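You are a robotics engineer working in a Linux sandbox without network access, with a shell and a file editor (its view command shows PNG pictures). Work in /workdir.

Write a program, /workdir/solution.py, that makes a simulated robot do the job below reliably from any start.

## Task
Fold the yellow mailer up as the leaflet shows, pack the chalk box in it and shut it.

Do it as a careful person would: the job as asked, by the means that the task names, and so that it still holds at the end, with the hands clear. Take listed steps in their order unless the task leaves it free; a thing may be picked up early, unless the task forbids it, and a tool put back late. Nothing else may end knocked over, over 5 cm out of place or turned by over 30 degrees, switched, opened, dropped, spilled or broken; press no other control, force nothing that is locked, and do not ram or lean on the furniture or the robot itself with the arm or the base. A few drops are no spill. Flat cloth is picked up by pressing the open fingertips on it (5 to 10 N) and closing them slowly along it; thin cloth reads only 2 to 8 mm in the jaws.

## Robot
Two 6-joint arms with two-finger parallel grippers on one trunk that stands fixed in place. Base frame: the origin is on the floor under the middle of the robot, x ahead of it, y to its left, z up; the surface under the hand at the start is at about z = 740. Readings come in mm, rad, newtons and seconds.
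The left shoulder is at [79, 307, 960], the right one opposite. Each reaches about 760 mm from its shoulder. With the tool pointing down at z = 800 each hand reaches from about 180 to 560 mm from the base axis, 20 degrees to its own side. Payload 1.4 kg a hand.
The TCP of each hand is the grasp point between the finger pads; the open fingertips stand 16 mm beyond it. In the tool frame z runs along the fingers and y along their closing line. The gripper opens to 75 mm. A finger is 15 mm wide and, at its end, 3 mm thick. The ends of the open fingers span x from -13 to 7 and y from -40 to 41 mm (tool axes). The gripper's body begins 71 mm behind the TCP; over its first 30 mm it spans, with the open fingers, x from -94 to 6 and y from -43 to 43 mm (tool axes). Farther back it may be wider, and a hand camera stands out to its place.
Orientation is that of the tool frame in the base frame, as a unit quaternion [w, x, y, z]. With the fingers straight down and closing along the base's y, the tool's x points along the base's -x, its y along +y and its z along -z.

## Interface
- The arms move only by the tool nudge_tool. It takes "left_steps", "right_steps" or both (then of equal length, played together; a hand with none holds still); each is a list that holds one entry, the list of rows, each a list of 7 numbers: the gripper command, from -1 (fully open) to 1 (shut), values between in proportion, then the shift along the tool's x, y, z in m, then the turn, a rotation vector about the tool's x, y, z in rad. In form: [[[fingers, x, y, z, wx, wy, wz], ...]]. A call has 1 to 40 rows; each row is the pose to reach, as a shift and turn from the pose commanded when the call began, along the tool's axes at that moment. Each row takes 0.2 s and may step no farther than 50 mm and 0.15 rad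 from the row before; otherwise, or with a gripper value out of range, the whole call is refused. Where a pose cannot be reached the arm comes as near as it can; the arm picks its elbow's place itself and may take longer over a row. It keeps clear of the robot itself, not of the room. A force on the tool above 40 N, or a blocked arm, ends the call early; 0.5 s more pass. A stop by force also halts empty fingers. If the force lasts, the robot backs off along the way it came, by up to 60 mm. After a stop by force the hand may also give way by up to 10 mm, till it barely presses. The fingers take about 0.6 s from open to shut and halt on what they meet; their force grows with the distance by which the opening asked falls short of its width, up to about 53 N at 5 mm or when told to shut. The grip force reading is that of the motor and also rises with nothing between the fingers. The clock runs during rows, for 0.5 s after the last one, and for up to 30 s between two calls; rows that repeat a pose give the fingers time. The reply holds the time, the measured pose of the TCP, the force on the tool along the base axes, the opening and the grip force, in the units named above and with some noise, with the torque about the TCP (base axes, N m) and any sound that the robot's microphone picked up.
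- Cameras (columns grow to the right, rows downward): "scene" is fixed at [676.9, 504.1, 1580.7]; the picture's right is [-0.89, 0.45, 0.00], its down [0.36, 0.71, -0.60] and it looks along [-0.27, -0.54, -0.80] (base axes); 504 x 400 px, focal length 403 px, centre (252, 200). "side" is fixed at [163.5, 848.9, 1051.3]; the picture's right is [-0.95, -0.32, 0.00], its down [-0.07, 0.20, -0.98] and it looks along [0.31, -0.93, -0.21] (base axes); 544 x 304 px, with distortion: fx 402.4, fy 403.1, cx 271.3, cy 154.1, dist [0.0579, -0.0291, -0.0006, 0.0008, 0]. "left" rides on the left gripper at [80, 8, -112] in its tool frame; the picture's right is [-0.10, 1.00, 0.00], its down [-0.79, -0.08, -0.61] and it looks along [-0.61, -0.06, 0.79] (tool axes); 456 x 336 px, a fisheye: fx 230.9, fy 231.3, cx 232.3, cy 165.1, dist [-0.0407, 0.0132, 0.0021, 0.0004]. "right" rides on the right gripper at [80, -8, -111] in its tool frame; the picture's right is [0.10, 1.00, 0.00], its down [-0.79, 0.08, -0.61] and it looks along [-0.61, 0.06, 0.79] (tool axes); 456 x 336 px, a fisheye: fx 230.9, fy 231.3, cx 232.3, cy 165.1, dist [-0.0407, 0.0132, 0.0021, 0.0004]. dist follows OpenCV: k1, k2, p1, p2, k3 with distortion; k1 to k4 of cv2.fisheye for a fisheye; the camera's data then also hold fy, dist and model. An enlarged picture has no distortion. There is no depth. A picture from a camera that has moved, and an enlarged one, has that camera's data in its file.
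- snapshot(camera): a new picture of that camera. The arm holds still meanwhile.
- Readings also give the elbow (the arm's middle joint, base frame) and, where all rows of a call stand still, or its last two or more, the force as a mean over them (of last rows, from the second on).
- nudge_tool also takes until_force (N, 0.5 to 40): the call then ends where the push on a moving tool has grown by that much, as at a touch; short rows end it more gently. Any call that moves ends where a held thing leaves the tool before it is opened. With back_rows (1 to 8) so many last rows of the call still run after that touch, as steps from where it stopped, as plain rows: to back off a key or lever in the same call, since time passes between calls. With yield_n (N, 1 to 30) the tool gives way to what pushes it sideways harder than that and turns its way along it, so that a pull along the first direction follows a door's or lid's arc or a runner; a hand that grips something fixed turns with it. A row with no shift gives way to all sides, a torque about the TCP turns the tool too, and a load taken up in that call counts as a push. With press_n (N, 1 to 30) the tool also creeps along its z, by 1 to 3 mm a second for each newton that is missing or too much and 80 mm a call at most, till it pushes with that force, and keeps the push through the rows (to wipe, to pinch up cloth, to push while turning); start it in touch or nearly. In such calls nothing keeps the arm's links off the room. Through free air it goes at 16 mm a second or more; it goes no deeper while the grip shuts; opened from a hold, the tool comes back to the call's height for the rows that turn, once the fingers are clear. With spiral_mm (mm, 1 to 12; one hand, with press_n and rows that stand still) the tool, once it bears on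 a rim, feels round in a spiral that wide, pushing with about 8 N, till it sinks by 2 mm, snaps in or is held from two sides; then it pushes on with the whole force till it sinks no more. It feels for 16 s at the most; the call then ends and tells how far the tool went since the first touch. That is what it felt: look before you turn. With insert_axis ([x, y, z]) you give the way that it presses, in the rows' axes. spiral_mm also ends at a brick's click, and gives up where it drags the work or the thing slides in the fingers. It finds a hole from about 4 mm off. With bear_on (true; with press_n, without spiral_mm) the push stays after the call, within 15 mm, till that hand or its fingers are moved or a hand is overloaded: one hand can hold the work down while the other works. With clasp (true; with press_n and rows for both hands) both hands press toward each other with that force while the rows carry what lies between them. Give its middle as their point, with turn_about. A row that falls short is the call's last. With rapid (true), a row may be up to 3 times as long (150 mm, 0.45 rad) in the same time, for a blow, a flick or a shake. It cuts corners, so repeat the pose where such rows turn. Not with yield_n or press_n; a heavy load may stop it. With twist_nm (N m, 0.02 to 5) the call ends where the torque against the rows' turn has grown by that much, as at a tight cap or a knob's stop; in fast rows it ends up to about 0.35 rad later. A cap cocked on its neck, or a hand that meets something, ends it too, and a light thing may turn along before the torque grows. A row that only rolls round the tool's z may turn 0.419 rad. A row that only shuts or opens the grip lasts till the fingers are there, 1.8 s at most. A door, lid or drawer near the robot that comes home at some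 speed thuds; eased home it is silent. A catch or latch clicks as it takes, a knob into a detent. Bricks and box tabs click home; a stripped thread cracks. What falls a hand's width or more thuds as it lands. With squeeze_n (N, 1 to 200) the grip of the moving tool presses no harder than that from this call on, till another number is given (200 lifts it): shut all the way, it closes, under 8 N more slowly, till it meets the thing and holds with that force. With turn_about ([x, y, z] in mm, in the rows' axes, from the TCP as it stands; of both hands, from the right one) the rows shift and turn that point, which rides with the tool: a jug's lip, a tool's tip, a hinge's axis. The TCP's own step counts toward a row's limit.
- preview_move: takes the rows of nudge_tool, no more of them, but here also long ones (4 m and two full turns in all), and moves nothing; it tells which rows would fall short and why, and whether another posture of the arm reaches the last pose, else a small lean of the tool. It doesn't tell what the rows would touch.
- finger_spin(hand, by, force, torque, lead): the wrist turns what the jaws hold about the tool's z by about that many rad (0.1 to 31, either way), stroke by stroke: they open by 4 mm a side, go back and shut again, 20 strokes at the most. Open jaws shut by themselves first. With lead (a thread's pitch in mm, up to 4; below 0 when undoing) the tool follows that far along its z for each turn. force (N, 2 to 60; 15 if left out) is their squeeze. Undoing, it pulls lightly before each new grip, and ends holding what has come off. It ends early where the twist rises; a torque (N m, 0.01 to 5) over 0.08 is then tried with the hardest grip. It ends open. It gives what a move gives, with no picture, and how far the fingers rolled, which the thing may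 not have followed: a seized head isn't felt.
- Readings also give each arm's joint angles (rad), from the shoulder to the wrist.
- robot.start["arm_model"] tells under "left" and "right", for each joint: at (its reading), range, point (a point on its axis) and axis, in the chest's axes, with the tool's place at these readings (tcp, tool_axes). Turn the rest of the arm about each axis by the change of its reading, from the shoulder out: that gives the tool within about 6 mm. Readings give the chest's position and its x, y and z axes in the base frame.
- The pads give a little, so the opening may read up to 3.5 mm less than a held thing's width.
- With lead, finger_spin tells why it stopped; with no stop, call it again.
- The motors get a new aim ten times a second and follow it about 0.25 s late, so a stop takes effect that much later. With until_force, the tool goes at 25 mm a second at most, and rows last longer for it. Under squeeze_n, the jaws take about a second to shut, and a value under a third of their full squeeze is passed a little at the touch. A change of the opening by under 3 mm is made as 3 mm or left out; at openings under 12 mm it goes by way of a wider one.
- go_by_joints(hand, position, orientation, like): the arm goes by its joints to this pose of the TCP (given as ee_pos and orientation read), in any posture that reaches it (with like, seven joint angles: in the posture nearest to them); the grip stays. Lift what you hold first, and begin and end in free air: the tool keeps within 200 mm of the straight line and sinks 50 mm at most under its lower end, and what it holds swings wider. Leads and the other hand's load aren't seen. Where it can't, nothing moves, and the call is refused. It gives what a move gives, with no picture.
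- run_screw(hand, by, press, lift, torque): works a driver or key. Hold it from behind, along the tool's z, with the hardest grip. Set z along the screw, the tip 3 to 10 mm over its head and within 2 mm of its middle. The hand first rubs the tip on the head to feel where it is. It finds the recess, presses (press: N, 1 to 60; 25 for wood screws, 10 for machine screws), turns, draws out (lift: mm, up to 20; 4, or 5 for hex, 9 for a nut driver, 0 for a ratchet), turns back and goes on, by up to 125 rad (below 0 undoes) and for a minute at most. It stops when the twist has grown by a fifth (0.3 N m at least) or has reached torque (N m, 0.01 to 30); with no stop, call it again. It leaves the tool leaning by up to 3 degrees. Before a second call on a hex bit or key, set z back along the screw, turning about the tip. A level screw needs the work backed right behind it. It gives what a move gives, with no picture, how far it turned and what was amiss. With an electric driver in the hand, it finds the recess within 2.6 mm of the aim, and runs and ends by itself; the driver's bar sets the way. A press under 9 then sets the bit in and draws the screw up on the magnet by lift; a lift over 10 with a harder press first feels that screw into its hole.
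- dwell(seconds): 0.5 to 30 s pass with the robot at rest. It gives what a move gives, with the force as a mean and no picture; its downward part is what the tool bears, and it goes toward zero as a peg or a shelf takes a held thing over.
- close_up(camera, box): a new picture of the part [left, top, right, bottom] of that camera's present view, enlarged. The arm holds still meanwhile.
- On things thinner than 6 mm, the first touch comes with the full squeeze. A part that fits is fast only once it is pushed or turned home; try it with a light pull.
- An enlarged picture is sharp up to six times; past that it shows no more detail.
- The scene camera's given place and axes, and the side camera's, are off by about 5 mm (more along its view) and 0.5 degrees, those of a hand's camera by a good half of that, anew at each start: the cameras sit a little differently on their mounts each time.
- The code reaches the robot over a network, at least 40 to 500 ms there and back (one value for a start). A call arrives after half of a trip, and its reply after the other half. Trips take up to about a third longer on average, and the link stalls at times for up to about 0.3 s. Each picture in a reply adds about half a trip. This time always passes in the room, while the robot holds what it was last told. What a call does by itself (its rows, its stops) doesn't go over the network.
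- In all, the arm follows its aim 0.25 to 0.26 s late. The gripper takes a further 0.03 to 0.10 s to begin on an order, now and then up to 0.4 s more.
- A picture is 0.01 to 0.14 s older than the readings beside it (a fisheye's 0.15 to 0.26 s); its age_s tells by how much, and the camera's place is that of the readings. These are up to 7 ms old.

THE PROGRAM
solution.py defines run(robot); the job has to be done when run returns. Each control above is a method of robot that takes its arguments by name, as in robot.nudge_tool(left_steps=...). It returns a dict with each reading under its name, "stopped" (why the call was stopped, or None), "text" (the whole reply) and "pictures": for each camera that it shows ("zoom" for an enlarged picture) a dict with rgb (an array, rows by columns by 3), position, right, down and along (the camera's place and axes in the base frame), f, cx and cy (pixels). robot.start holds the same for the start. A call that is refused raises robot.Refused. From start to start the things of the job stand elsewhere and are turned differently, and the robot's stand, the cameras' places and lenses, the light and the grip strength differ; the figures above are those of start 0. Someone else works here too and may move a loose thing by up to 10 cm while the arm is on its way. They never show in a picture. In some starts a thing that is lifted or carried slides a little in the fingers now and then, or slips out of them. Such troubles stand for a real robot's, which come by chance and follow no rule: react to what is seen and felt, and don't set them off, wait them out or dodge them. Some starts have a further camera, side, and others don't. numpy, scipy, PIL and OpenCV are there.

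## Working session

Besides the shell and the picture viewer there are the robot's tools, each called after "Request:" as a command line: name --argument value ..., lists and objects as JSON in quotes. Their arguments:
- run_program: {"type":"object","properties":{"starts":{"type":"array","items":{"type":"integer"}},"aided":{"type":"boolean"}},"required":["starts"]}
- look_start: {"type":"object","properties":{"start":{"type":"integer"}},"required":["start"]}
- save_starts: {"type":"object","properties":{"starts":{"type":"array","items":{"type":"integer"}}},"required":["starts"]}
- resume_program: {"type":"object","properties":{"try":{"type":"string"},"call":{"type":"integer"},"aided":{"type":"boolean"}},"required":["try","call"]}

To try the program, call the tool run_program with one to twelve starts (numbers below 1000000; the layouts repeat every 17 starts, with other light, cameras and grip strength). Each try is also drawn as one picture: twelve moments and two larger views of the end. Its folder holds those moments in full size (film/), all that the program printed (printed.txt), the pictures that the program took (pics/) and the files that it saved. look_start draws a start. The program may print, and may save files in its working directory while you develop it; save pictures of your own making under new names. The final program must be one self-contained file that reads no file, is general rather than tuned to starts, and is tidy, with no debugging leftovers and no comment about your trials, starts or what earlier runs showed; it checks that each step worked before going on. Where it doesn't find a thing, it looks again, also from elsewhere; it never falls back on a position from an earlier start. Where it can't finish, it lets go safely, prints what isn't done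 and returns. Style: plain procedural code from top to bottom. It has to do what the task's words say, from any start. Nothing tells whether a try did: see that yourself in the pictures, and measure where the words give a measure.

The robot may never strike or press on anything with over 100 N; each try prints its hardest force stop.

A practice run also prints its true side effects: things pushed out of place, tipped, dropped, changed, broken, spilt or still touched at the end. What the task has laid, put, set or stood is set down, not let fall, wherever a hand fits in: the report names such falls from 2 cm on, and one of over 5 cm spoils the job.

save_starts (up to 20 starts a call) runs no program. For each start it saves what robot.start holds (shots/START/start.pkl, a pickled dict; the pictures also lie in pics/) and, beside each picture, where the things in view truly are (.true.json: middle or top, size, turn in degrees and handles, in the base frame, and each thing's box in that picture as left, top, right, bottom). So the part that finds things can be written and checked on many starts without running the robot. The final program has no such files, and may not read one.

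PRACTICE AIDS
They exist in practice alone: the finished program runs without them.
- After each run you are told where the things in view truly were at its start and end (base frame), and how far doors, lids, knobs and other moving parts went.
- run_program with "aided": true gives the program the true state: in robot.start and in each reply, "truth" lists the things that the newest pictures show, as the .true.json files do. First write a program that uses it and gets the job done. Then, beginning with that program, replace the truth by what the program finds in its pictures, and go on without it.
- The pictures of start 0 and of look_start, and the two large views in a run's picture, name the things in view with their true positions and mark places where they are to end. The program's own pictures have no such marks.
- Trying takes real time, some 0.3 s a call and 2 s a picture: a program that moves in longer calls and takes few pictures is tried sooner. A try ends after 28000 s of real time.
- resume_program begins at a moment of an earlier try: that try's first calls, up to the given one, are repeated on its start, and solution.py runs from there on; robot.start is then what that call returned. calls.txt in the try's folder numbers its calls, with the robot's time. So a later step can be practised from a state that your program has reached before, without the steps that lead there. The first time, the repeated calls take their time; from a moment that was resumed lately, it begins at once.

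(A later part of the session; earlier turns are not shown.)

```bash
cd /workdir; cat p/04_vision.py p/05_calib.py p/06_look.py p/07_chalk.py
```

```text
# ---------------------------------------------------------------- pictures

def project(view, points, camera=None):
    """Pixels of points of the base frame, and whether they lie in the picture."""
    lens = view.lens
    x, y, z = np.moveaxis(place(inv(view.pose if camera is None else camera), points), -1, 0)
    if lens.get('model') == 'fisheye':
        radius = np.hypot(x, y) + 1e-9
        angle = np.arctan2(radius, z)
        scale, ahead = angle * np.polyval([*lens['dist'][::-1], 1], angle ** 2) / radius, angle < 1.0
    else:
        scale, ahead = 1 / np.maximum(z, 20), z > 20
    u = lens['cx'] - 0.5 + lens['f'] * x * scale
    v = lens['cy'] - 0.5 + lens.get('fy', lens['f']) * y * scale
    height, width = lens['rgb'].shape[:2]
    return np.stack([u, v], -1), ahead & (u > 2) & (u < width - 3) & (v > 2) & (v < height - 3)


def sample(image, pixels):
    return cv2.remap(image, pixels.astype('f4'), None, cv2.INTER_LINEAR)


def hidden_by_arms(view):
    mask = np.zeros(view.lens['rgb'].shape[:2], 'u1')
    for h in HANDS:
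        parts = [place(hand(h), part) for part in hand_parts(opening(h))]
        if h == view.camera:
            parts = parts[:4]
        else:
            q = S.reading[h + '_joint angles']
            joints = place(correction(h, q), chain(h, q)[2])
            ball = 42 * unit(block(*[(-1, 1)] * 3))
            parts += [np.vstack([a + ball, (a + b) / 2 + ball, b + ball]) for a, b in zip(joints[:-1], joints[1:])]
        for part in parts:
            pixels, inside = project(view, part)
            if inside.any() or place(inv(view.pose), part)[:, 2].min() > 20:
                cv2.fillConvexPoly(mask, cv2.convexHull(np.clip(pixels, -9999, 9999).astype('i4')), 1)
    return cv2.dilate(mask, np.ones((5, 5))) > 0


def camera_pose(view):
    """Where the camera of a view truly stood, by the errors found so far."""
    if view.camera == 'scene':
        return S.scene_error @ view.given
    errors = S.errors[view.camera]
    return correction(view.camera, view.q) @ view.given @ pose(errors[6:9], rotv(np.radians(errors[9:12])))


def make_view(camera, lens):
    """A picture with its colours sorted: card is 1 on yellow, -1 off it, and 0 where an arm hides the scene."""
    view = SimpleNamespace(camera=camera, lens=lens, q=S.reading.get(camera + '_joint angles'),
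                           given=from_axes(lens['position'], [lens['right'], lens['down'], lens['along']]))
    view.pose = camera_pose(view)
    red, green, blue = cv2.split(cv2.GaussianBlur(lens['rgb'].astype('f4'), (0, 0), 0.8))
    clear = (~hidden_by_arms(view)).astype('f4')
    yellow = (np.minimum(red, green) - blue > 0.28 * (red + 8)) & (green < red)
    view.card = np.where(yellow, clear, -clear)
    view.green = np.where((green > 1.3 * red + 2) & (green > 1.12 * blue), clear, -clear)
    view.yellowness, view.light = (red + green) / 2 - blue, np.log(red + green + 20)
    return view


def hand_view(h):
    return make_view(h, S.robot.snapshot(camera=h)['pictures'][h])


def scene_view(middle, radius):
    """An enlarged picture from the fixed camera of what lies round a point."""
    (u, v), _ = project(S.scene, middle)
    height, width = S.scene.card.shape
    half = min(0.5, radius * S.scene.lens['f'] / np.linalg.norm(middle - S.scene.pose[:3, 3]) / height)
    u, v = np.clip(u / width, half, 1 - half), np.clip(v / height, half, 1 - half)
    box = [int(width * (u - half)), int(height * (v - half)), int(width * (u + half)), int(height * (v + half))]
    return make_view('scene', S.robot.close_up(camera='scene', box=box)['pictures']['zoom'])


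# ---------------------------------------------------------------- fitting the panels to the pictures

def find_edges(view, frames, reach, camera=None):
    """Pair the rim points that should show in a view with the edges found within reach (mm) of them.

    A rim shows either against the room (outline) or against card that is lit differently.
    """
    eye = (view.pose if camera is None else camera)[:3, 3]
    points = carry(frames, RIM_PANEL, RIM['rim'])
    outward = carry(frames, RIM_PANEL, RIM['rim'] + RIM['outward']) - points
    normal = carry(frames, RIM_PANEL, RIM['rim'] + UP) - points
    along = np.cross(normal, outward)
    across = unit(np.cross(along, points - eye))
    across *= np.sign((across * outward).sum(1))[:, None]
    face = CARD / 2 * np.sign((across * normal).sum(1))[:, None]
    edge = points + face * normal
    pixels, shown = project(view, edge, camera)
    shown &= first_hit(frames, eye, points - 1.5 * outward)[0] > -3
    behind, behind_normal = first_hit(frames, eye, edge + 3 * across)
    outline = (behind > 999) & (first_hit(frames, eye, edge + 6 * across)[0] > 999)
    facing = normal * np.sign(((eye - points) * normal).sum(1))[:, None]
    shown &= outline | (behind < 999) & ((behind_normal * facing).sum(1) < 0.85)
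    shown &= (across * outward).sum(1) > 0.15

    tangent = unit(project(view, edge + along, camera)[0] - pixels)
    direction = np.c_[tangent[:, 1], -tangent[:, 0]]
    scale = ((project(view, edge + across, camera)[0] - pixels) * direction).sum(1)
    direction, scale = direction * np.sign(scale)[:, None], np.abs(scale)
    half = int(2 * reach * np.median(scale)) + 7
    offsets = np.arange(-half, half + 1) / 2
    lines = pixels[:, None] + offsets[:, None] * direction[:, None]
    card, yellowness, light = (sample(image, lines) for image in (view.card, view.yellowness, view.light))
    shown &= np.abs(card[:, half - 4]) + np.abs(card[:, half + 4]) > 1.2

    inner, outer, offsets = card[:, :-10], card[:, 10:], offsets[5:-5]
    drop = (yellowness[:, 3:-7] - yellowness[:, 7:-3]) / (np.abs(yellowness[:, :-10]) + 10)
    shade = np.abs(light[:, 3:-7] - light[:, 7:-3])
    strength = np.where(outline[:, None], drop, 2 * shade)
    fitting = (inner > 0.5) & (outer * np.where(outline, -1, 1)[:, None] > 0.5) & (strength > 0.12)
    peaks = fitting[:, 1:-1] & (strength[:, 1:-1] >= strength[:, :-2]) & (strength[:, 1:-1] >= strength[:, 2:])
    best = (peaks * strength[:, 1:-1] / (1 + (2 * offsets[1:-1] / offsets[-1]) ** 2)).argmax(1) + 1
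    a, b, c = (strength[np.arange(len(best)), best + k] for k in (-1, 0, 1))
    offset = offsets[best] + np.clip((a - c) / (4 * (a - 2 * b + c) - 1e-6), -0.3, 0.3)
    found = shown & peaks.any(1)
    weight = np.where(outline, 1, 0.5)
    return SimpleNamespace(panels=RIM_PANEL[found], points=(RIM['rim'] + face * UP)[found],
                           pixels=(pixels + offset[:, None] * direction)[found],
                           gauge=(direction * (weight / (scale + 1e-6))[:, None])[found],
                           found=weight[found].sum(), missed=(weight ** 2)[shown & ~found].sum())


def edge_errors(view, frames, edges, camera=None):
    """By how many mm the rim points miss their edges."""
    return ((project(view, carry(frames, edges.panels, edges.points), camera)[0] - edges.pixels) * edges.gauge).sum(1)


def soften(errors, scale):
    """Errors whose squares grow only slowly beyond scale, so that wrong pairs do little harm."""
    return np.sign(errors) * np.sqrt(np.log1p((errors / scale) ** 2))


def search_mailer(views, angles, around, span, turn, step=12):
    """The place within span (mm) and turn of around at which the most of the mailer lies on yellow."""
    frames = panel_frames(BASE, angles)
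    points = np.vstack([place(frames[name], panel.face) for name, panel in PANELS.items()])
    grid = np.arange(-(span // step), span // step + 1) * step
    spots = around[:3, 3] + np.array([(x, y, 0) for x in grid for y in grid])
    best = -np.inf, around
    for heading in heading_of(around) + np.linspace(-turn, turn, 2 * int(turn / 6) + 1):
        score = 0
        for view in views:
            pixels, inside = project(view, spots[:, None] + points @ rz(heading).T)
            score = score + (sample(view.card, pixels) * inside).mean(1)
        if score.max() > best[0]:
            best = score.max(), pose(spots[score.argmax()], rz(heading))
    return best[1], best[0]


def fit_mailer(views, mailer, angles, doubts, reaches):
    """Refine the mailer's place, and those angles for which a doubt (degrees) is given."""
    def unpack(x):
        changed = {name: angles[name] + change for name, change in zip(doubts, x[3:])}
        return mailer @ pose([x[0], x[1], 0], rz(x[2] / 2)), {**angles, **changed}

    def errors(x):
        frames = panel_frames(*unpack(x))
        misses = np.concatenate([edge_errors(view, frames, found) for view, found in zip(views, edges)])
        return np.r_[soften(misses, max(1, reach / 4)), 2 * x / spread]

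    x, spread = np.zeros(3 + len(doubts)), np.array([20, 20, 20, *doubts.values()])
    for reach in reaches:
        edges = [find_edges(view, panel_frames(*unpack(x)), reach) for view in views]
        x = least_squares(errors, x, max_nfev=6, x_scale=3.0).x
    return unpack(x)


def support(views, mailer, angles, reach=2):
    """How many of the expected edges are found, and how many are missed."""
    edges = [find_edges(view, panel_frames(mailer, angles), reach) for view in views]
    return sum(found.found for found in edges), sum(found.missed for found in edges)


# ---------------------------------------------------------------- finding the arms' errors from the flat blank

SURVEY = ((0, 10, 0), (-70, 10, 5), (0, 45, 5), (45, 20, 25), (-115, 25, 15), (-30, 15, -15), (0, 10, 38),
          (-90, 40, 30), (25, 58, 10))  # yaw, outward lean and lean to the front of the hands


def viewpoint(h, target, lean, middle, distances, things):
    """A pose, turned as asked and on its own side of middle, from which the hand's camera sees the target."""
    R = aim(h, BASE, np.zeros(3), *lean)[:3, :3]
    for distance in distances:
        for ahead, aside in ((22, 0), (22, 18), (35, 0), (10, 0), (35, 18), (10, 18), (22, 32), (35, 32), (10, 32)):
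            for way in (1, -1):
                sight = R @ ry(-ahead) @ rx(way * aside) @ UP
                T = pose(target - distance * sight - R @ [80, 8 * SIDE[h], -112], R)
                x, y, z = place(T, np.vstack(hand_parts(0))).T
                if (z.min() > TABLE + 85 and x.min() > 110 and ((y - middle) * SIDE[h]).min() > 40
                        and clearance(T, things) > 40 and slack(h, T) > 0.15):
                    return T
    return None


def sight_blank(view, mailer, reaches):
    """The pose of a view's camera relative to the flat blank, with the weights that it deserves."""
    frames, x = panel_frames(mailer, FLAT), np.zeros(6)

    def camera(x):
        return view.pose @ pose(x[:3], rotv(x[3:] / 200))

    def errors(x):
        return np.r_[soften(edge_errors(view, frames, edges, camera(x)), max(0.7, reach / 5)), x / 12]

    for reach in reaches:
        edges = find_edges(view, frames, reach, camera(x))
        fit = least_squares(errors, x, max_nfev=8, x_scale=3.0)
        x = fit.x
    spread = np.linalg.inv(fit.jac.T @ fit.jac) + 0.3 ** 2 * np.eye(6)
    return SimpleNamespace(view=view, relative=inv(mailer) @ camera(x), good=edges.found > max(50, 2 * edges.missed),
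                           weights=np.linalg.inv(np.linalg.cholesky(spread)), camera=camera(x))


def fit_errors(surveys):
    """Fit both arms' errors, and the blank's place in each survey, to all sightings. Gives the last one's misfits."""
    sightings = [(k, s, weight_torques(s.view.camera, s.view.q), inv(fk(s.view.camera, s.view.q)) @ s.view.given)
                 for k, survey in enumerate(surveys) for s in survey.sightings if s.good]

    def unpack(x):
        return ({h: USUAL_ERRORS + ERROR_SPREAD * x[24 * i:24 * i + 24] for i, h in enumerate(HANDS)},
                [survey.mailer @ pose([a, b, 0], rz(c)) for survey, (a, b, c) in zip(surveys, x[48:].reshape(-1, 3))])

    def misfits(x):
        errors, mailers = unpack(x)
        rows = []
        for k, sighting, weight, mount in sightings:
            h, q = sighting.view.camera, sighting.view.q
            e = errors[h]
            camera = bent(h, q, e[:6] + e[12:18] * weight, e) @ mount @ pose(e[6:9], rotv(np.radians(e[9:12])))
            D = inv(mailers[k] @ sighting.relative) @ camera
            rows.append(sighting.weights @ np.r_[D[:3, 3], 200 * rotvec(D[:3, :3])])
        return np.array(rows)

    x = np.r_[np.concatenate([(S.errors[h] - USUAL_ERRORS) / ERROR_SPREAD for h in HANDS]), np.zeros(3 * len(surveys))]
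    trust = np.ones((len(sightings), 1))
    for _ in range(3):
        x = least_squares(lambda x: np.r_[(trust * misfits(x)).ravel(), x[:48], x[48:] / 50], x, max_nfev=3).x
        sizes = np.linalg.norm(misfits(x), axis=1)
        trust = 1 / np.hypot(1, sizes / 5)[:, None]
    S.errors, mailers = unpack(x)
    for survey, mailer in zip(surveys, mailers):
        survey.mailer = mailer
    return sizes[[k == len(surveys) - 1 for k, *_ in sightings]]


def survey_blank():
    """View the flat blank from many sides, fitting the errors anew now and then."""
    survey = SimpleNamespace(mailer=S.mailer, sightings=[])
    target = place(S.mailer, [50, 0, 0])
    middle = np.clip(target[1], -60, 140)
    for k, lean in enumerate(SURVEY):
        goals = {h: viewpoint(h, target, lean, middle, (290, 340, 400, 460), obstacles()) for h in HANDS}
        goals = {h: T for h, T in goals.items() if T is not None}
        if goals:
            travel(goals, dict.fromkeys(goals, 0), hold=2)
        for view in map(hand_view, goals):
            seeming = search_mailer([view], FLAT, survey.mailer, 72, 12)[0]
            survey.sightings.append(sight_blank(view, seeming, (28, 18, 10, 6, 4, 3)))
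        if k == 1 and not S.surveys and any(s.good for s in survey.sightings):
            fit_errors([survey])
    need(sum(s.good for s in survey.sightings) > 7, 'the blank is not seen well enough')
    fit_errors(S.surveys + [survey])
    for sighting in survey.sightings:
        sighting.view.pose = camera_pose(sighting.view)
    survey.sightings = [sight_blank(s.view, survey.mailer, (10, 6, 4, 3)) for s in survey.sightings]
    return survey, fit_errors(S.surveys + [survey])


def calibrate():
    before = S.errors
    try:
        survey, misfits = survey_blank()
        note(f'survey {len(survey.sightings)} misfits {misfits.round(0).astype(int)}')  #dev
        dump('survey', survey)  #dev
        need((misfits < 8).sum() > max(7, 0.75 * len(survey.sightings)), 'the views of the blank do not agree')
    except Setback:
        S.errors = before
        raise
    S.surveys.append(survey)
    S.mailer = survey.mailer


# ---------------------------------------------------------------- looking

def take_views(hands, lean=(0, 32, 8)):
    """Pictures of the mailer from these hands, raised beside it, and from the fixed camera."""
    card, things = card_points(), obstacles(*set(HANDS) - set(hands))
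    target = (card.min(0) + card.max(0)) / 2
    goals = {h: viewpoint(h, target, lean, np.clip(target[1], -60, 140), (330, 380, 440), things) for h in hands}
    travel({h: HOME[h] if T is None else T for h, T in goals.items()}, dict.fromkeys(hands, 0), hold=2)
    return [hand_view(h) for h in hands] + [scene_view(target, 250)]


def likeliest_angle(views, mailer, angles, name, span):
    def score(angle):
        found, missed = support(views, mailer, {**angles, name: angle}, 3.5)
        return found - missed - 0.05 * abs(angle - angles[name])

    least = -48 if name.endswith('ear') else -6
    return max(np.arange(max(least, angles[name] - span), min(150, angles[name] + span) + 1, 6), key=score)


def interpret(views, mailer, angles, changed):
    """The mailer's place and angles that suit the views best, and the share of its edges that they show."""
    doubts = {name: 15 if name in changed else 3 for name in angles}
    mailer, angles = fit_mailer(views, mailer, angles, {}, (16, 8))
    for name in changed:
        angles[name] = likeliest_angle(views, mailer, angles, name, 60)
    mailer, angles = fit_mailer(views, mailer, angles, doubts, (6, 4, 3))
    found, missed = support(views, mailer, angles)
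    return found / (found + missed + 15), mailer, angles


def look(*changed, hands=HANDS):
    """See where the mailer stands now and how it is bent, above all at the creases named."""
    S.views = views = take_views(hands)
    seen = interpret(views, S.mailer, S.angles, changed)
    if seen[0] < 0.8:
        moved = search_mailer(views, S.angles, S.mailer, 120, 30)[0]
        seen = max(seen, interpret(views, moved, S.angles, changed), key=lambda seen: seen[0])
    seen = checked(views, changed, seen)  #dev
    need(seen[0] > 0.6, 'the mailer is not recognised')
    _, S.mailer, S.angles = seen


def find_blank():
    """Find the flat blank anywhere before the robot."""
    for lean in ((0, 15, 15), (0, 30, 25), (-40, 10, 25)):
        views = [S.scene] + [hand_view(h) for h in HANDS]
        mailer, score = search_mailer(views, FLAT, on_table(370, 100, 0), 280, 180, 20)
        note(f'blank score {score:.2f}')  #dev
        if score > 0.7:
            S.mailer = fit_mailer(views, search_mailer(views, FLAT, mailer, 20, 6, 5)[0], FLAT, {}, (25, 12))[0]
            S.far = max(S.far, card_points()[:, 0].max() + 20)
            return
        travel({h: aim(h, BASE, [340, 150, 960], *lean) for h in HANDS}, hold=1)
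        S.scene = make_view('scene', S.robot.snapshot(camera='scene')['pictures']['scene'])
    raise Setback('the mailer is not found')


def align_scene_camera():
    park(*HANDS)
    sighting = sight_blank(scene_view(place(S.mailer, [60, 0, 0]), 280), S.mailer, (30, 18, 10, 6, 4, 3))
    note(f'scene {sighting.good} {sighting.camera[:3, 3] - sighting.view.given[:3, 3]}')  #dev
    if sighting.good:
        S.scene_error = sighting.camera @ inv(sighting.view.given)


def green_patch(view):
    """The outline of the largest green patch in a view, laid at the height of the chalk box's top."""
    corner, cell, top = np.array([130, -480]), 1.5, TABLE + CHALK[2]
    rows, columns = np.mgrid[:620, :440]
    pixels, inside = project(view, np.dstack([corner + cell * np.dstack([columns, rows]), np.full(rows.shape, top)]))
    green = cv2.morphologyEx((sample(view.green, pixels) * inside > 0).astype('u1'), cv2.MORPH_CLOSE, np.ones((9, 9)))
    blobs = cv2.findContours(green, cv2.RETR_EXTERNAL, cv2.CHAIN_APPROX_NONE)[0]
    hull = max(map(cv2.convexHull, blobs), key=cv2.contourArea, default=None)
    return None if hull is None or cv2.contourArea(hull) * cell ** 2 < 600 else corner + cell * hull[:, 0]


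def chalk_in(view):
    """The pose of the chalk box, if the view shows the whole of it lying flat."""
    hull, eye, top = green_patch(view), view.pose[:3, 3], TABLE + CHALK[2]
    ways = np.array([(cosd(a), sind(a)) for a in range(0, 360, 10)])
    if hull is None:
        return None

    def errors(x):
        corners = x[:2] + np.array([(1, 1), (1, -1), (-1, 1), (-1, -1)]) * CHALK[:2] / 2 @ rz(x[2])[:2, :2].T
        feet = eye[:2] + (corners - eye[:2]) * (eye[2] - top) / (eye[2] - TABLE)
        return (np.vstack([corners, feet]) @ ways.T).max(0) + x[3] - (hull @ ways.T).max(0)

    fit = min((least_squares(errors, [*hull.mean(0), heading, 0], loss='soft_l1') for heading in (0, 60, 120)),
              key=lambda fit: fit.cost)
    note(f'chalk {view.camera} {fit.x} worst {np.abs(fit.fun).max():.1f}', level=2)  #dev
    return on_table(*fit.x[:3]) if np.abs(fit.fun).max() < 4.5 and abs(fit.x[3] + 2) < 3.5 else None


# ---------------------------------------------------------------- the chalk box

CHALK_REST = on_table(560, -180, 90)  # clear of all the folding


def find_chalk(h):
    """Look for the chalk box: where it was last seen, where something green shows, and all over the table."""
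    spots = [(400, -160), (520, -130), (300, -260), (480, -290), (330, -20), (520, 20)]
    for spot in spots if S.chalk is None else [S.chalk[:2, 3]] + spots:
        for _ in range(2):
            T = viewpoint(h, np.r_[spot, TABLE], (0, 5, 12), 200, (270, 330, 400), obstacles(OTHER[h]))
            travel({h: HOME[h] if T is None else T}, {h: 0}, hold=1)
            view = hand_view(h)
            patch, chalk = green_patch(view), chalk_in(view)
            if chalk is not None:
                S.chalk = chalk
                return
            if patch is None:
                break
            spot = (patch.min(0) + patch.max(0)) / 2
    raise Setback('the chalk box is not found')


def chalk_grip(h, goal, leans):
    """Of the grips across the box, the first with which the hand has room both there and at the goal."""
    def merit(choice):
        poses = [shifted(T, z=z) @ choice[1] for T in (choice[0], goal) for z in (0, 60)]
        free = things.query(place(poses[0], np.vstack(hand_parts(75)[2:])))[0].min()
        return min(15, free, *(room(T, 75) for T in poses), *(15 + 500 * (slack(h, T) - 0.1) for T in poses))

    things = obstacles()
    ends = sorted((S.chalk @ pose(R=rz(turn)) for turn in (0, 180)), key=lambda end: gap(end, goal)[1])
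    best = max([(end, pose(R=rx(tilt)) @ leaning(BASE, [along, 0, 7], 0, lean, 180))
                for tilt, along in ((0, 0), (0, 22), (10, 0), (-10, 0)) for end in ends for lean in leans], key=merit)
    need(merit(best) > -10, 'the chalk box is out of reach')
    return best


def pick_up_chalk(h, goal, leans):
    """Grip the chalk box; gives its pose and the hand's pose relative to it."""
    find_chalk(h)
    for _ in range(4):
        chalk, grip = chalk_grip(h, goal, leans)
        travel({h: shifted(chalk, z=55) @ grip}, {h: 75}, hold=2)
        seen = chalk_in(hand_view(h))
        note(f'over chalk {None if seen is None else seen[:2, 3] - chalk[:2, 3]}', h)  #dev
        if seen is None:
            find_chalk(h)
        elif gap(seen, chalk)[0] > 8 or abs(sind(heading_of(seen) - heading_of(chalk))) > 0.1:
            S.chalk = seen
        else:
            break
    move({h: settle(h, shifted(chalk, z=45) @ grip, tries=1) @ chalk @ grip}, step=12)
    move(grips={h: 0}, squeeze_n=20)
    need(abs(opening(h) - CHALK[1]) < 7, 'the chalk box is not in the fingers')
    return chalk, grip


def set_chalk_aside(h='right'):
    """Carry the chalk box, just over the table, to where it is out of the way."""
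    park(OTHER[h])
    chalk, grip = pick_up_chalk(h, CHALK_REST, (15, 30, 45, 0, -15, -28))
    path = [shifted(mix(chalk, CHALK_REST, t), z=12) @ grip for t in (0, 0.25, 0.5, 0.75, 1)]
    move({h: path}, step=25, carrying=True)
    S.chalk = CHALK_REST
    need(abs(opening(h) - CHALK[1]) < 7, 'the chalk box slipped')
    move({h: shifted(CHALK_REST, z=-1) @ grip}, step=8)
    move(grips={h: 66}, hold=2, squeeze_n=200)
    withdraw(h)
```

```bash
cd /workdir; cat p/08_blank.py p/09_walls.py
```

```text
# ---------------------------------------------------------------- moving the mailer

WALLS_SPOT = on_table(364, 40, 90)  # with the lid to the left, each hand faces one of the long walls
BOX_SPOT = on_table(422, 12, 0)
LID_SPOT = on_table(400, 0, 0)


def stands_at(spot, distance=22, turn=7):
    shift, angle = gap(S.mailer, spot)
    return shift < distance and np.degrees(angle) < turn


def lies_flat(point):
    """Whether the card lies flat on the table all round this point of the blank."""
    ring = point[:2] + 11 * np.array([(cosd(a), sind(a)) for a in range(0, 360, 45)])
    flat = [name for name in PANELS if S.angles.get(name, 0) < 8]
    return np.any([on_panel(name, ring + shift) for name in flat for shift in ((1, 1), (-1, -1))], 0).all()


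def drag_poses(path):
    """For each hand, its poses on a point far out on its side of the blank, as the blank goes along the path."""
    def merit(h, poses):
        return min(20, *(min(room(T), 150 * slack(h, T)) for T in poses[::4]))

    across, choices = path[len(path) // 2][1, :3], []
    for middle in (0, 40, 80):
        poses = {}
        for h in HANDS:
            spot = next(filter(lies_flat, [[middle, 0, CARD] + SIDE[h] * far * across for far in range(150, 0, -5)]))
            poses[h] = max(([aim(h, BASE, place(T, spot) * [1, SIDE[h], 1], 0, out, near) for T in path]
                            for out, near in ((10, 0), (10, -12), (24, 14), (36, 24))), key=lambda way: merit(h, way))
        choices.append(poses)
    return max(choices, key=lambda poses: min(merit(h, poses[h]) for h in HANDS))


def drag_blank(goal):
    """Drag the blank over the table with a light push of both hands' fingertips."""
    poses = drag_poses([mix(S.mailer, goal, t / 8) for t in range(9)])
    travel({h: shifted(poses[h][0], z=70) for h in HANDS}, dict.fromkeys(HANDS, 0))
    move({h: shifted(poses[h][0], z=10) for h in HANDS}, hold=0)
    move({h: loaded(h, poses[h][0], -7 * UP) for h in HANDS}, step=8)
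    move({h: [loaded(h, T, 3.5 * unit(T[:3, 3] - before[:3, 3]) - 7 * UP) for before, T in zip(path, path[1:])]
          for h, path in poses.items()}, step=14)
    S.mailer = goal
    withdraw(*HANDS)
    look()


def bring_blank(spot):
    for _ in range(5):
        if stands_at(spot):
            return
        drag_blank(mix(S.mailer, spot, 1 / (int(np.degrees(gap(S.mailer, spot)[1]) / 52) + 1)))
    raise Setback('the blank does not slide to its place')


def carry_box(goal):
    """Turn the mailer by its upright front wall, and then slide it."""
    def choice(h, yaw, share):
        """The hand's poses for going this share of the way, after how well they suit the arm."""
        end = mix(S.mailer, goal, share)
        way = [mix(S.mailer, pose(S.mailer[:3, 3], end[:3, :3]), t / 8) for t in range(9)] + [end]
        path = [aim(h, mailer, [-56, 40, 26], yaw) for mailer in way]
        merit = min(15, *(min(room(shifted(T, z=z)), 100 * slack(h, T)) for T in path[::3] for z in (0, 55)))
        return merit, h, path, end

    choices = [choice(h, yaw, share) for share in (1, 0.5) for yaw in (-90, 90) for h in HANDS]
    _, h, path, end = max(choices, key=lambda choice: choice[0])
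    park(OTHER[h])
    travel({h: shifted(path[0], z=55)}, {h: 34})
    move({h: path[0]}, step=15)
    move(grips={h: 0}, hold=2)
    need(0.6 < opening(h) < 5, 'the front wall is not in the fingers')
    move({h: path[1:]}, step=15)
    settle(h, path[-1], tries=1)
    S.mailer = end
    move(grips={h: 34}, hold=2)
    withdraw(h)
    look()


def bring_box(spot, distance=15, turn=6):
    for _ in range(4):
        if stands_at(spot, distance, turn):
            return
        carry_box(spot)
    raise Setback('the mailer does not slide to its place')


# ---------------------------------------------------------------- raising an edge off the table

def nip(h, hinge, reach, angle, yaw, roll, down, squeeze, stiffness):
    """Raise a panel that lies flat: one finger pins the card inside the crease, the other squeezes the free
    edge, and the hand rolls about the first. The frame hinge sits on the crease, with x pointing inward."""
    pinning = -np.sign(yaw)

    def hand_at(z, lean):
        return leaning(hinge, [inside, 0, z], yaw, lean, 0, fingertip(pinning * half))

    def pressing(lean, force, share):
        T, turned = hand_at(CARD, lean), max(lean, 0)
        return loaded(h, shift @ T, hinge[:3, :3] @ [force * turned / 130, 0, -force],
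                      place(T, fingertip(pinning * half * share)), hinge[:3, 1] * stiffness * turned)

    half, inside = 37, 68.5 - reach * cosd(angle)
    over = hand_at(10 + 52 * sind(angle), 0)
    travel({h: hand_at(80, 0)}, {h: 74})
    move({h: over})
    shift = settle(h, over, fingertip(pinning * half), (1, 1, 0))
    move({h: pressing(-1.2, 0, 0)}, step=5)
    move({h: pressing(-1.2, 8, 0)}, step=5)
    move(grips={h: 68}, hold=2)
    half, inside = half - 3, inside - 3
    move({h: pressing(-1.2, down, 0.1)}, step=10)
    move(grips={h: 0}, squeeze_n=squeeze)
    note('nip shut', h, frame=hinge)  #dev
    half, inside = opening(h) / 2, inside - half + opening(h) / 2
    holds = half > 24
    for start, end in ((-1.2, 0.6 * roll), (0.6 * roll, roll)):
        if holds:
            move({h: [pressing(lean, down, 1) for lean in steps(start, end, 4)]}, turn=0.149, hold=0)
            holds = opening(h) > 2 * half - 15
            note('nip roll', h, frame=hinge)  #dev
    if holds:
        wait(3)
    if opening(h) > max(40, 2 * half - 15):
        move({h: [pressing(roll / 2, down, 1), pressing(roll / 2, 0, 1)]}, hold=0)
    else:
        move({h: shifted(hand(h), z=3)}, hold=0)
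    move({h: shifted(hand(h), z=8)}, {h: 74}, hold=2, squeeze_n=200)
    move({h: shifted(hand(h), z=70)}, hold=0)


def rise_of(name):
    """How steeply a panel rises from the table."""
    return S.angles[name] + (rise_of(PANELS[name].parent) if PANELS[name].parent != 'floor' else 0)


def raise_edge(h, name, spot, hinge, reach, yaw, roll=33, down=26, squeeze=9, stiffness=0.006):
    """Bend a panel up just so far that a finger gets under it."""
    if rise_of(name) < 12:
        bring_blank(spot)
        park(OTHER[h])
        nip(h, S.mailer @ hinge, reach, rise_of(name), yaw, roll, down, squeeze, stiffness)
        S.angles[name] = 18
        look(name)
    need(rise_of(name) >= 12, f'the edge of the {name} panel has not come up')


def raise_side_edge(h):
    hinge = pose([15, 152.6 * SIDE[h], 0], rz(-90 * SIDE[h]))
    raise_edge(h, h + ' inner', S.first_spot, hinge, 48.6, 90 * SIDE[h], roll=42, down=22, squeeze=8, stiffness=0.0018)


def raise_front_edge():
    raise_edge('left', 'front', WALLS_SPOT, pose([-56, 40, 0]), 51.2, -90)


def raise_flap_edge():
    raise_edge('left', 'flap', WALLS_SPOT, pose([217.6, 0, 0], rz(180)), 45.9, 90, roll=30)


# ---------------------------------------------------------------- the front and back walls

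OVERFOLD = 157  # from here a long wall springs back to upright
UPRIGHT = 85


def wall_frame(h, y):
    """A frame on the crease of the long wall on this hand's side, with x pointing away from the floor."""
    return S.mailer @ pose([56 * SIDE[h], y, 0], rz(90 - 90 * SIDE[h]))


def outside(h, frame, p, lean, swivel=0):
    """The shut fingertips at p, with the hand leaning away from the floor."""
    return leaning(frame, p, swivel - 90 * SIDE[h], lean, swivel)


def hold_mailer(h, T, force):
    """Hold the mailer down, and see with the other hand's camera whether it still stands where it stood."""
    before = S.mailer
    park(OTHER[h])
    hold_down(h, T, force)
    look(hands=[OTHER[h]])
    need(stands_at(before, 15, 8), 'the mailer has moved')


def swing_wall(h, frame, start, end, rest, fixes=None):
    """Push a long wall round its crease, against its spring, or ease it back."""
    stages = []
    for angle in steps(start, end, 13):
        normal = polar(1, angle + 90)
        T = outside(h, frame, polar(41, angle) - 3 * normal, np.interp(angle, [25, 45, 120, 150], [57, 62, 38, 22]))
        spring = 0.155 * max(0, angle - max(rest, 0.55 * (angle - 11)))
        stages.append({h: (T, frame[:3, :3] @ normal * spring)})
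    return trace(stages, fixes)


def overfold_wall(h, name, frame, start, rest, fixes=None):
    """Hold a wall folded right over, a little farther after each setback, and let it spring back."""
    end = OVERFOLD + 3 * S.setbacks
    swing_wall(h, frame, end - 1, end, rest, swing_wall(h, frame, start, end, rest, fixes))
    wait(16)
    peek(name + ' held', *HANDS)  #dev
    swing_wall(h, frame, end, 70, 88)
    S.angles.update({name: 88, f'left {name} ear': -10, f'right {name} ear': -10})
    withdraw(h)
    withdraw(OTHER[h])
    look(name, f'left {name} ear', f'right {name} ear')


def get_behind(h, frame, angle):
    """Slide the fingertips in under a wall that stands at this angle; gives the angle at which they arrive."""
    angle = min(angle, 80) - 14
    if angle < 25:
        path = [outside(h, frame, [x, 0, z], 55) for x, z in ((75, 55), (62, 6), (50, 6), (39, 7))]
    else:
        path = [outside(h, frame, polar(41, angle) + [x, 0, z], 58) for x, z in ((40, 45), (25, 0), (4, -2))]
    travel({h: path[0]}, {h: 0})
    move({h: path[1]})
    return max(angle, 15), trace([{h: (T, 0 * UP)} for T in path[1:]])


def fold_front_wall():
    if S.angles['front'] < UPRIGHT:
        if S.angles['front'] < 60:
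            bring_blank(WALLS_SPOT)
        else:
            bring_box(WALLS_SPOT, 26, 9)
        hold_mailer('left', outside('left', wall_frame('left', 40), [-48, 0, CARD + 0.7], 30), 23)
        frame = wall_frame('right', -35)
        start, fixes = get_behind('right', frame, S.angles['front'])
        overfold_wall('right', 'front', frame, start, S.angles['front'], fixes)
    need(S.angles['front'] >= UPRIGHT, 'the front wall is not upright')


def get_under(h, T, outward):
    """Slide the shut fingertips in under a raised edge; T is their pose right below it."""
    travel({h: pose(20 * outward + 50 * UP) @ T}, {h: 0})
    move({h: pose(12 * outward) @ T})
    shift = settle(h, pose(12 * outward) @ T, tolerance=1.5, tries=1)
    move({h: shift @ pose(-10 * outward) @ T}, step=10, hold=0)


def lift_lid(h, frame):
    """Lift the flap high, which bends the back wall up far enough for the fingertips to get under it."""
    flap = S.angles['flap']

    def under_flap(back):
        rise = 1.75 * back + flap
        p = polar(52, back) + polar(109.7, 1.6 * back) + polar(30, rise) - polar(3, rise + 90)
        return outside(h, frame, p, np.interp(back, [0, 20], [56, 62]), np.interp(back, [0, 20], [13, 0]))

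    get_under(h, outside(h, frame, [161.6 + 45.9 * cosd(flap), 0, 4.5], 55, 13), frame[:3, 0])
    move({h: [under_flap(back) for back in steps(0, 64, 5)]}, step=25)
    wait(3)
    peek('lifted', *HANDS)  #dev
    move({h: [under_flap(back) for back in steps(64, 22, 7)]}, hold=0)


def raise_back_wall():
    """Bend the back wall as far as the hand on the floor leaves room for; the other hand stays behind it."""
    hold_mailer('right', outside('right', wall_frame('right', -19), [-53, 0, CARD + 0.7], 26), 23)
    frame = wall_frame('left', 26)
    way_in = [outside('left', frame, [x, 0, z], 64) for x, z in ((130, 60), (75, 24), (42, 16), (38, 16))]
    if S.angles['back'] < 30:
        lift_lid('left', frame)
    else:
        travel({'left': way_in[0]}, {'left': 0})
    move({'left': way_in[:-1]}, step=20)
    swing_wall('left', frame, 28, 132, 30, trace([{'left': (way_in[-1], 0 * UP)}]))
    wait(20)
    peek('back 132', *HANDS)  #dev
    swing_wall('left', frame, 132, 62, 74)
    S.angles.update(back=72, lid=0)
    withdraw('right')


def fold_back_wall():
    """With the right hand as a fence before the front wall, bend the back wall right over."""
    def fence():
        return outside('right', wall_frame('right', 20), [6, 0, 1.5], 52)

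    if S.angles['back'] < UPRIGHT:
        bring_box(WALLS_SPOT, 26, 9)
        if S.angles['back'] < 72:
            raise_back_wall()
            hold_down('right', fence(), 15)
        else:
            hold_mailer('right', fence(), 15)
            get_behind('left', wall_frame('left', 20), S.angles['back'])
        peek('fenced', *HANDS)  #dev
        overfold_wall('left', 'back', wall_frame('left', 20) @ pose([-7, 0, -1]), 65, S.angles['back'])
    need(S.angles['back'] >= UPRIGHT, 'the back wall is not upright')


# ---------------------------------------------------------------- the ears

def at_ear(h, end, angle):
    """The fingertips low against the outside of an ear that stands at this angle."""
    def along(*values):
        return np.interp(angle, [0, 50, 90, 155], values)

    if end == 'front':
        way, lead, lean = -1, along(4, 5, 6, 4.5), (along(72, 74, 76, 84), 20, along(24, 14, 6, -5))
    else:
        way, lead, lean = 1, along(6, 6, 6, 4), (along(55, 62, 68, 72), along(30, 28, 27, 22), along(6, 12, 22, 36))
    p = [way * (56 - 38 * sind(angle) + lead * cosd(angle)), 93.3 + 38 * cosd(angle) + lead * sind(angle),
         along(13, 12, 10, 7)]
    return aim(h, S.mailer, p, *lean)


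def fold_ear(h, end):
    name, outward = f'{h} {end} ear', S.mailer[:3, 1] * SIDE[h]
    start = S.angles[name] - 18
    T = at_ear(h, end, start)
    travel({h: pose(45 * outward + 60 * UP) @ T}, {h: 0})
    move({h: [pose(35 * outward + 20 * UP) @ T, T]})
    trace([{h: (at_ear(h, end, angle), 0 * UP)} for angle in steps(start, 155, 22)], limit=14)
    peek(name + ' held', h)  #dev
    wait(8)
    path = [at_ear(h, end, angle) for angle in steps(155, 62, 10)]
    move({h: path + [pose(25 * outward + 10 * UP) @ path[-1], pose(45 * outward + 60 * UP) @ path[-1]]}, hold=0)
    S.angles[name] = 90
    look(name, hands=[h])


def hold_floor(h):
    hold_mailer(h, aim(h, S.mailer, [-24, 50, CARD + 2], 0, 15, 19), 22)


def fold_ears(h):
    """Fold in both ears on one side, while the other hand holds the floor down."""
    def standing_out():
        return [end for end in ('back', 'front') if S.angles[f'{h} {end} ear'] < 80]

    if standing_out():
        bring_box(BOX_SPOT)
        hold_floor(OTHER[h])
        for end in standing_out():
            fold_ear(h, end)
        withdraw(OTHER[h])
        look()
    need(not standing_out(), f'the {h} ears are not in')


# ---------------------------------------------------------------- the side walls

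def beside_wall(h, y, z, out, near=0, width=0):
    """The tip of the outer finger at this place across the side wall."""
    return aim(h, S.mailer, [-18, y, z], 0, out, near, fingertip(width / 2))


def raise_side_wall(h):
    """Get under the inner wall, lift it and then push the outer wall upright."""
    def round_crease(radius, angle, out):
        return beside_wall(h, 95.6 + radius * cosd(angle), radius * sind(angle), out, 15)

    inward = -SIDE[h] * S.mailer[:3, 1]
    outer = S.angles[h + ' outer']
    if outer < 30:
        edge = 95.6 + 57 * cosd(outer) + 48.6 * cosd(rise_of(h + ' inner'))
        get_under(h, beside_wall(h, edge, 4.5, 55, 15), -inward)
        path = [round_crease(*point) for point in ((86, 10, 57), (84, 27, 60), (80, 46, 64), (44, 46, 66))]
    else:
        travel({h: round_crease(130, 25, 60)}, {h: 0})
        path = [round_crease(80, 20, 62), round_crease(44, 25, 64), round_crease(44, 46, 66)]
    move({h: path}, step=15)
    trace([{h: (round_crease(42, angle, 66 + 4 * t), (0.5 + 1.5 * t) * inward)}
           for angle, t in ((59, 1 / 3), (72, 2 / 3), (85, 1))])
    peek('raised', *HANDS)  #dev


def roll_side_wall(h):
    """Open the jaws over the upright wall, break its ridge with the inner finger, and pinch the inner wall down."""
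    inward = -SIDE[h] * S.mailer[:3, 1]
    ridge = place(S.mailer, [-18, 92 * SIDE[h], 55])
    T = beside_wall(h, 97.5, 14.5, 68, 15, 40)
    move({h: [beside_wall(h, 98, 42, 70, 15, width) for width in (14, 28, 40)]
          + [beside_wall(h, 97.5, z, 68, 15, 40) for z in (34, 22)]}, {h: [14, 28, 40]}, step=8, hold=0)
    for force in (6, 14, 22, 30):
        move({h: loaded(h, T, force * (0.25 * inward - UP), ridge)}, step=8)
    wait(6)
    peek('ridge', h)  #dev
    path = [loaded(h, T, 3 * inward, ridge), loaded(h, beside_wall(h, 97.5, 40, 66, 15, 40), 2 * inward, ridge)]
    path += [loaded(h, beside_wall(h, 97.5, 40, out, np.interp(out, [30, 66], [25, 15]), 40), inward, ridge)
             for out in steps(66, 0, 11)]
    move({h: path}, step=10, hold=0)
    peek('rolled', h)  #dev
    move({h: beside_wall(h, 97, 22, 0, 25, 40)}, step=8, hold=0)
    widths = [32, 24, 16, 8]
    move({h: [beside_wall(h, 97, 22, 0, 25, width) for width in widths]}, {h: widths}, step=2)
    move(grips={h: 0}, hold=2)
    peek('pinched', h)  #dev
    move(grips={h: 0}, hold=2, squeeze_n=16)
    move({h: loaded(h, hand(h), -26 * UP)}, step=10)
    peek('dragged', h)  #dev
    move({h: hand(h)}, step=10, hold=0)
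    move(grips={h: 30}, hold=2, squeeze_n=200)
    withdraw(h)


def fold_side_wall(h):
    if S.angles[h + ' top'] < 70 or S.angles[h + ' outer'] < 78:
        bring_box(BOX_SPOT)
        hold_floor(OTHER[h])
        S.clicks = 0
        raise_side_wall(h)
        roll_side_wall(h)
        withdraw(OTHER[h])
        S.angles.update({h + ' outer': 88, h + ' top': 90, h + ' inner': 90})
        look(h + ' outer', h + ' inner')
    need(S.angles[h + ' outer'] >= 78 and rise_of(h + ' inner') > 250, f'the {h} side wall is not locked')


def press_tabs_home(h):
    """Unless the tabs have clicked into their slots, press on the ridge above them."""
    for force in (25, 31):
        if S.clicks:
            return
        T = aim(h, S.mailer, [0, 92.5, 54], -90, 0, 20)
        travel({h: shifted(T, z=8) @ pose([0, 0, -40])}, {h: 0})
        move({h: shifted(T, z=8)})
        shift = settle(h, shifted(T, z=8))
        move({h: [shift @ loaded(h, T, -share * force * UP) for share in (0.1, 0.3, 0.6, 1)]}, step=6, hold=5)
        peek('tabs', h)  #dev
        withdraw(h)
        look()
```

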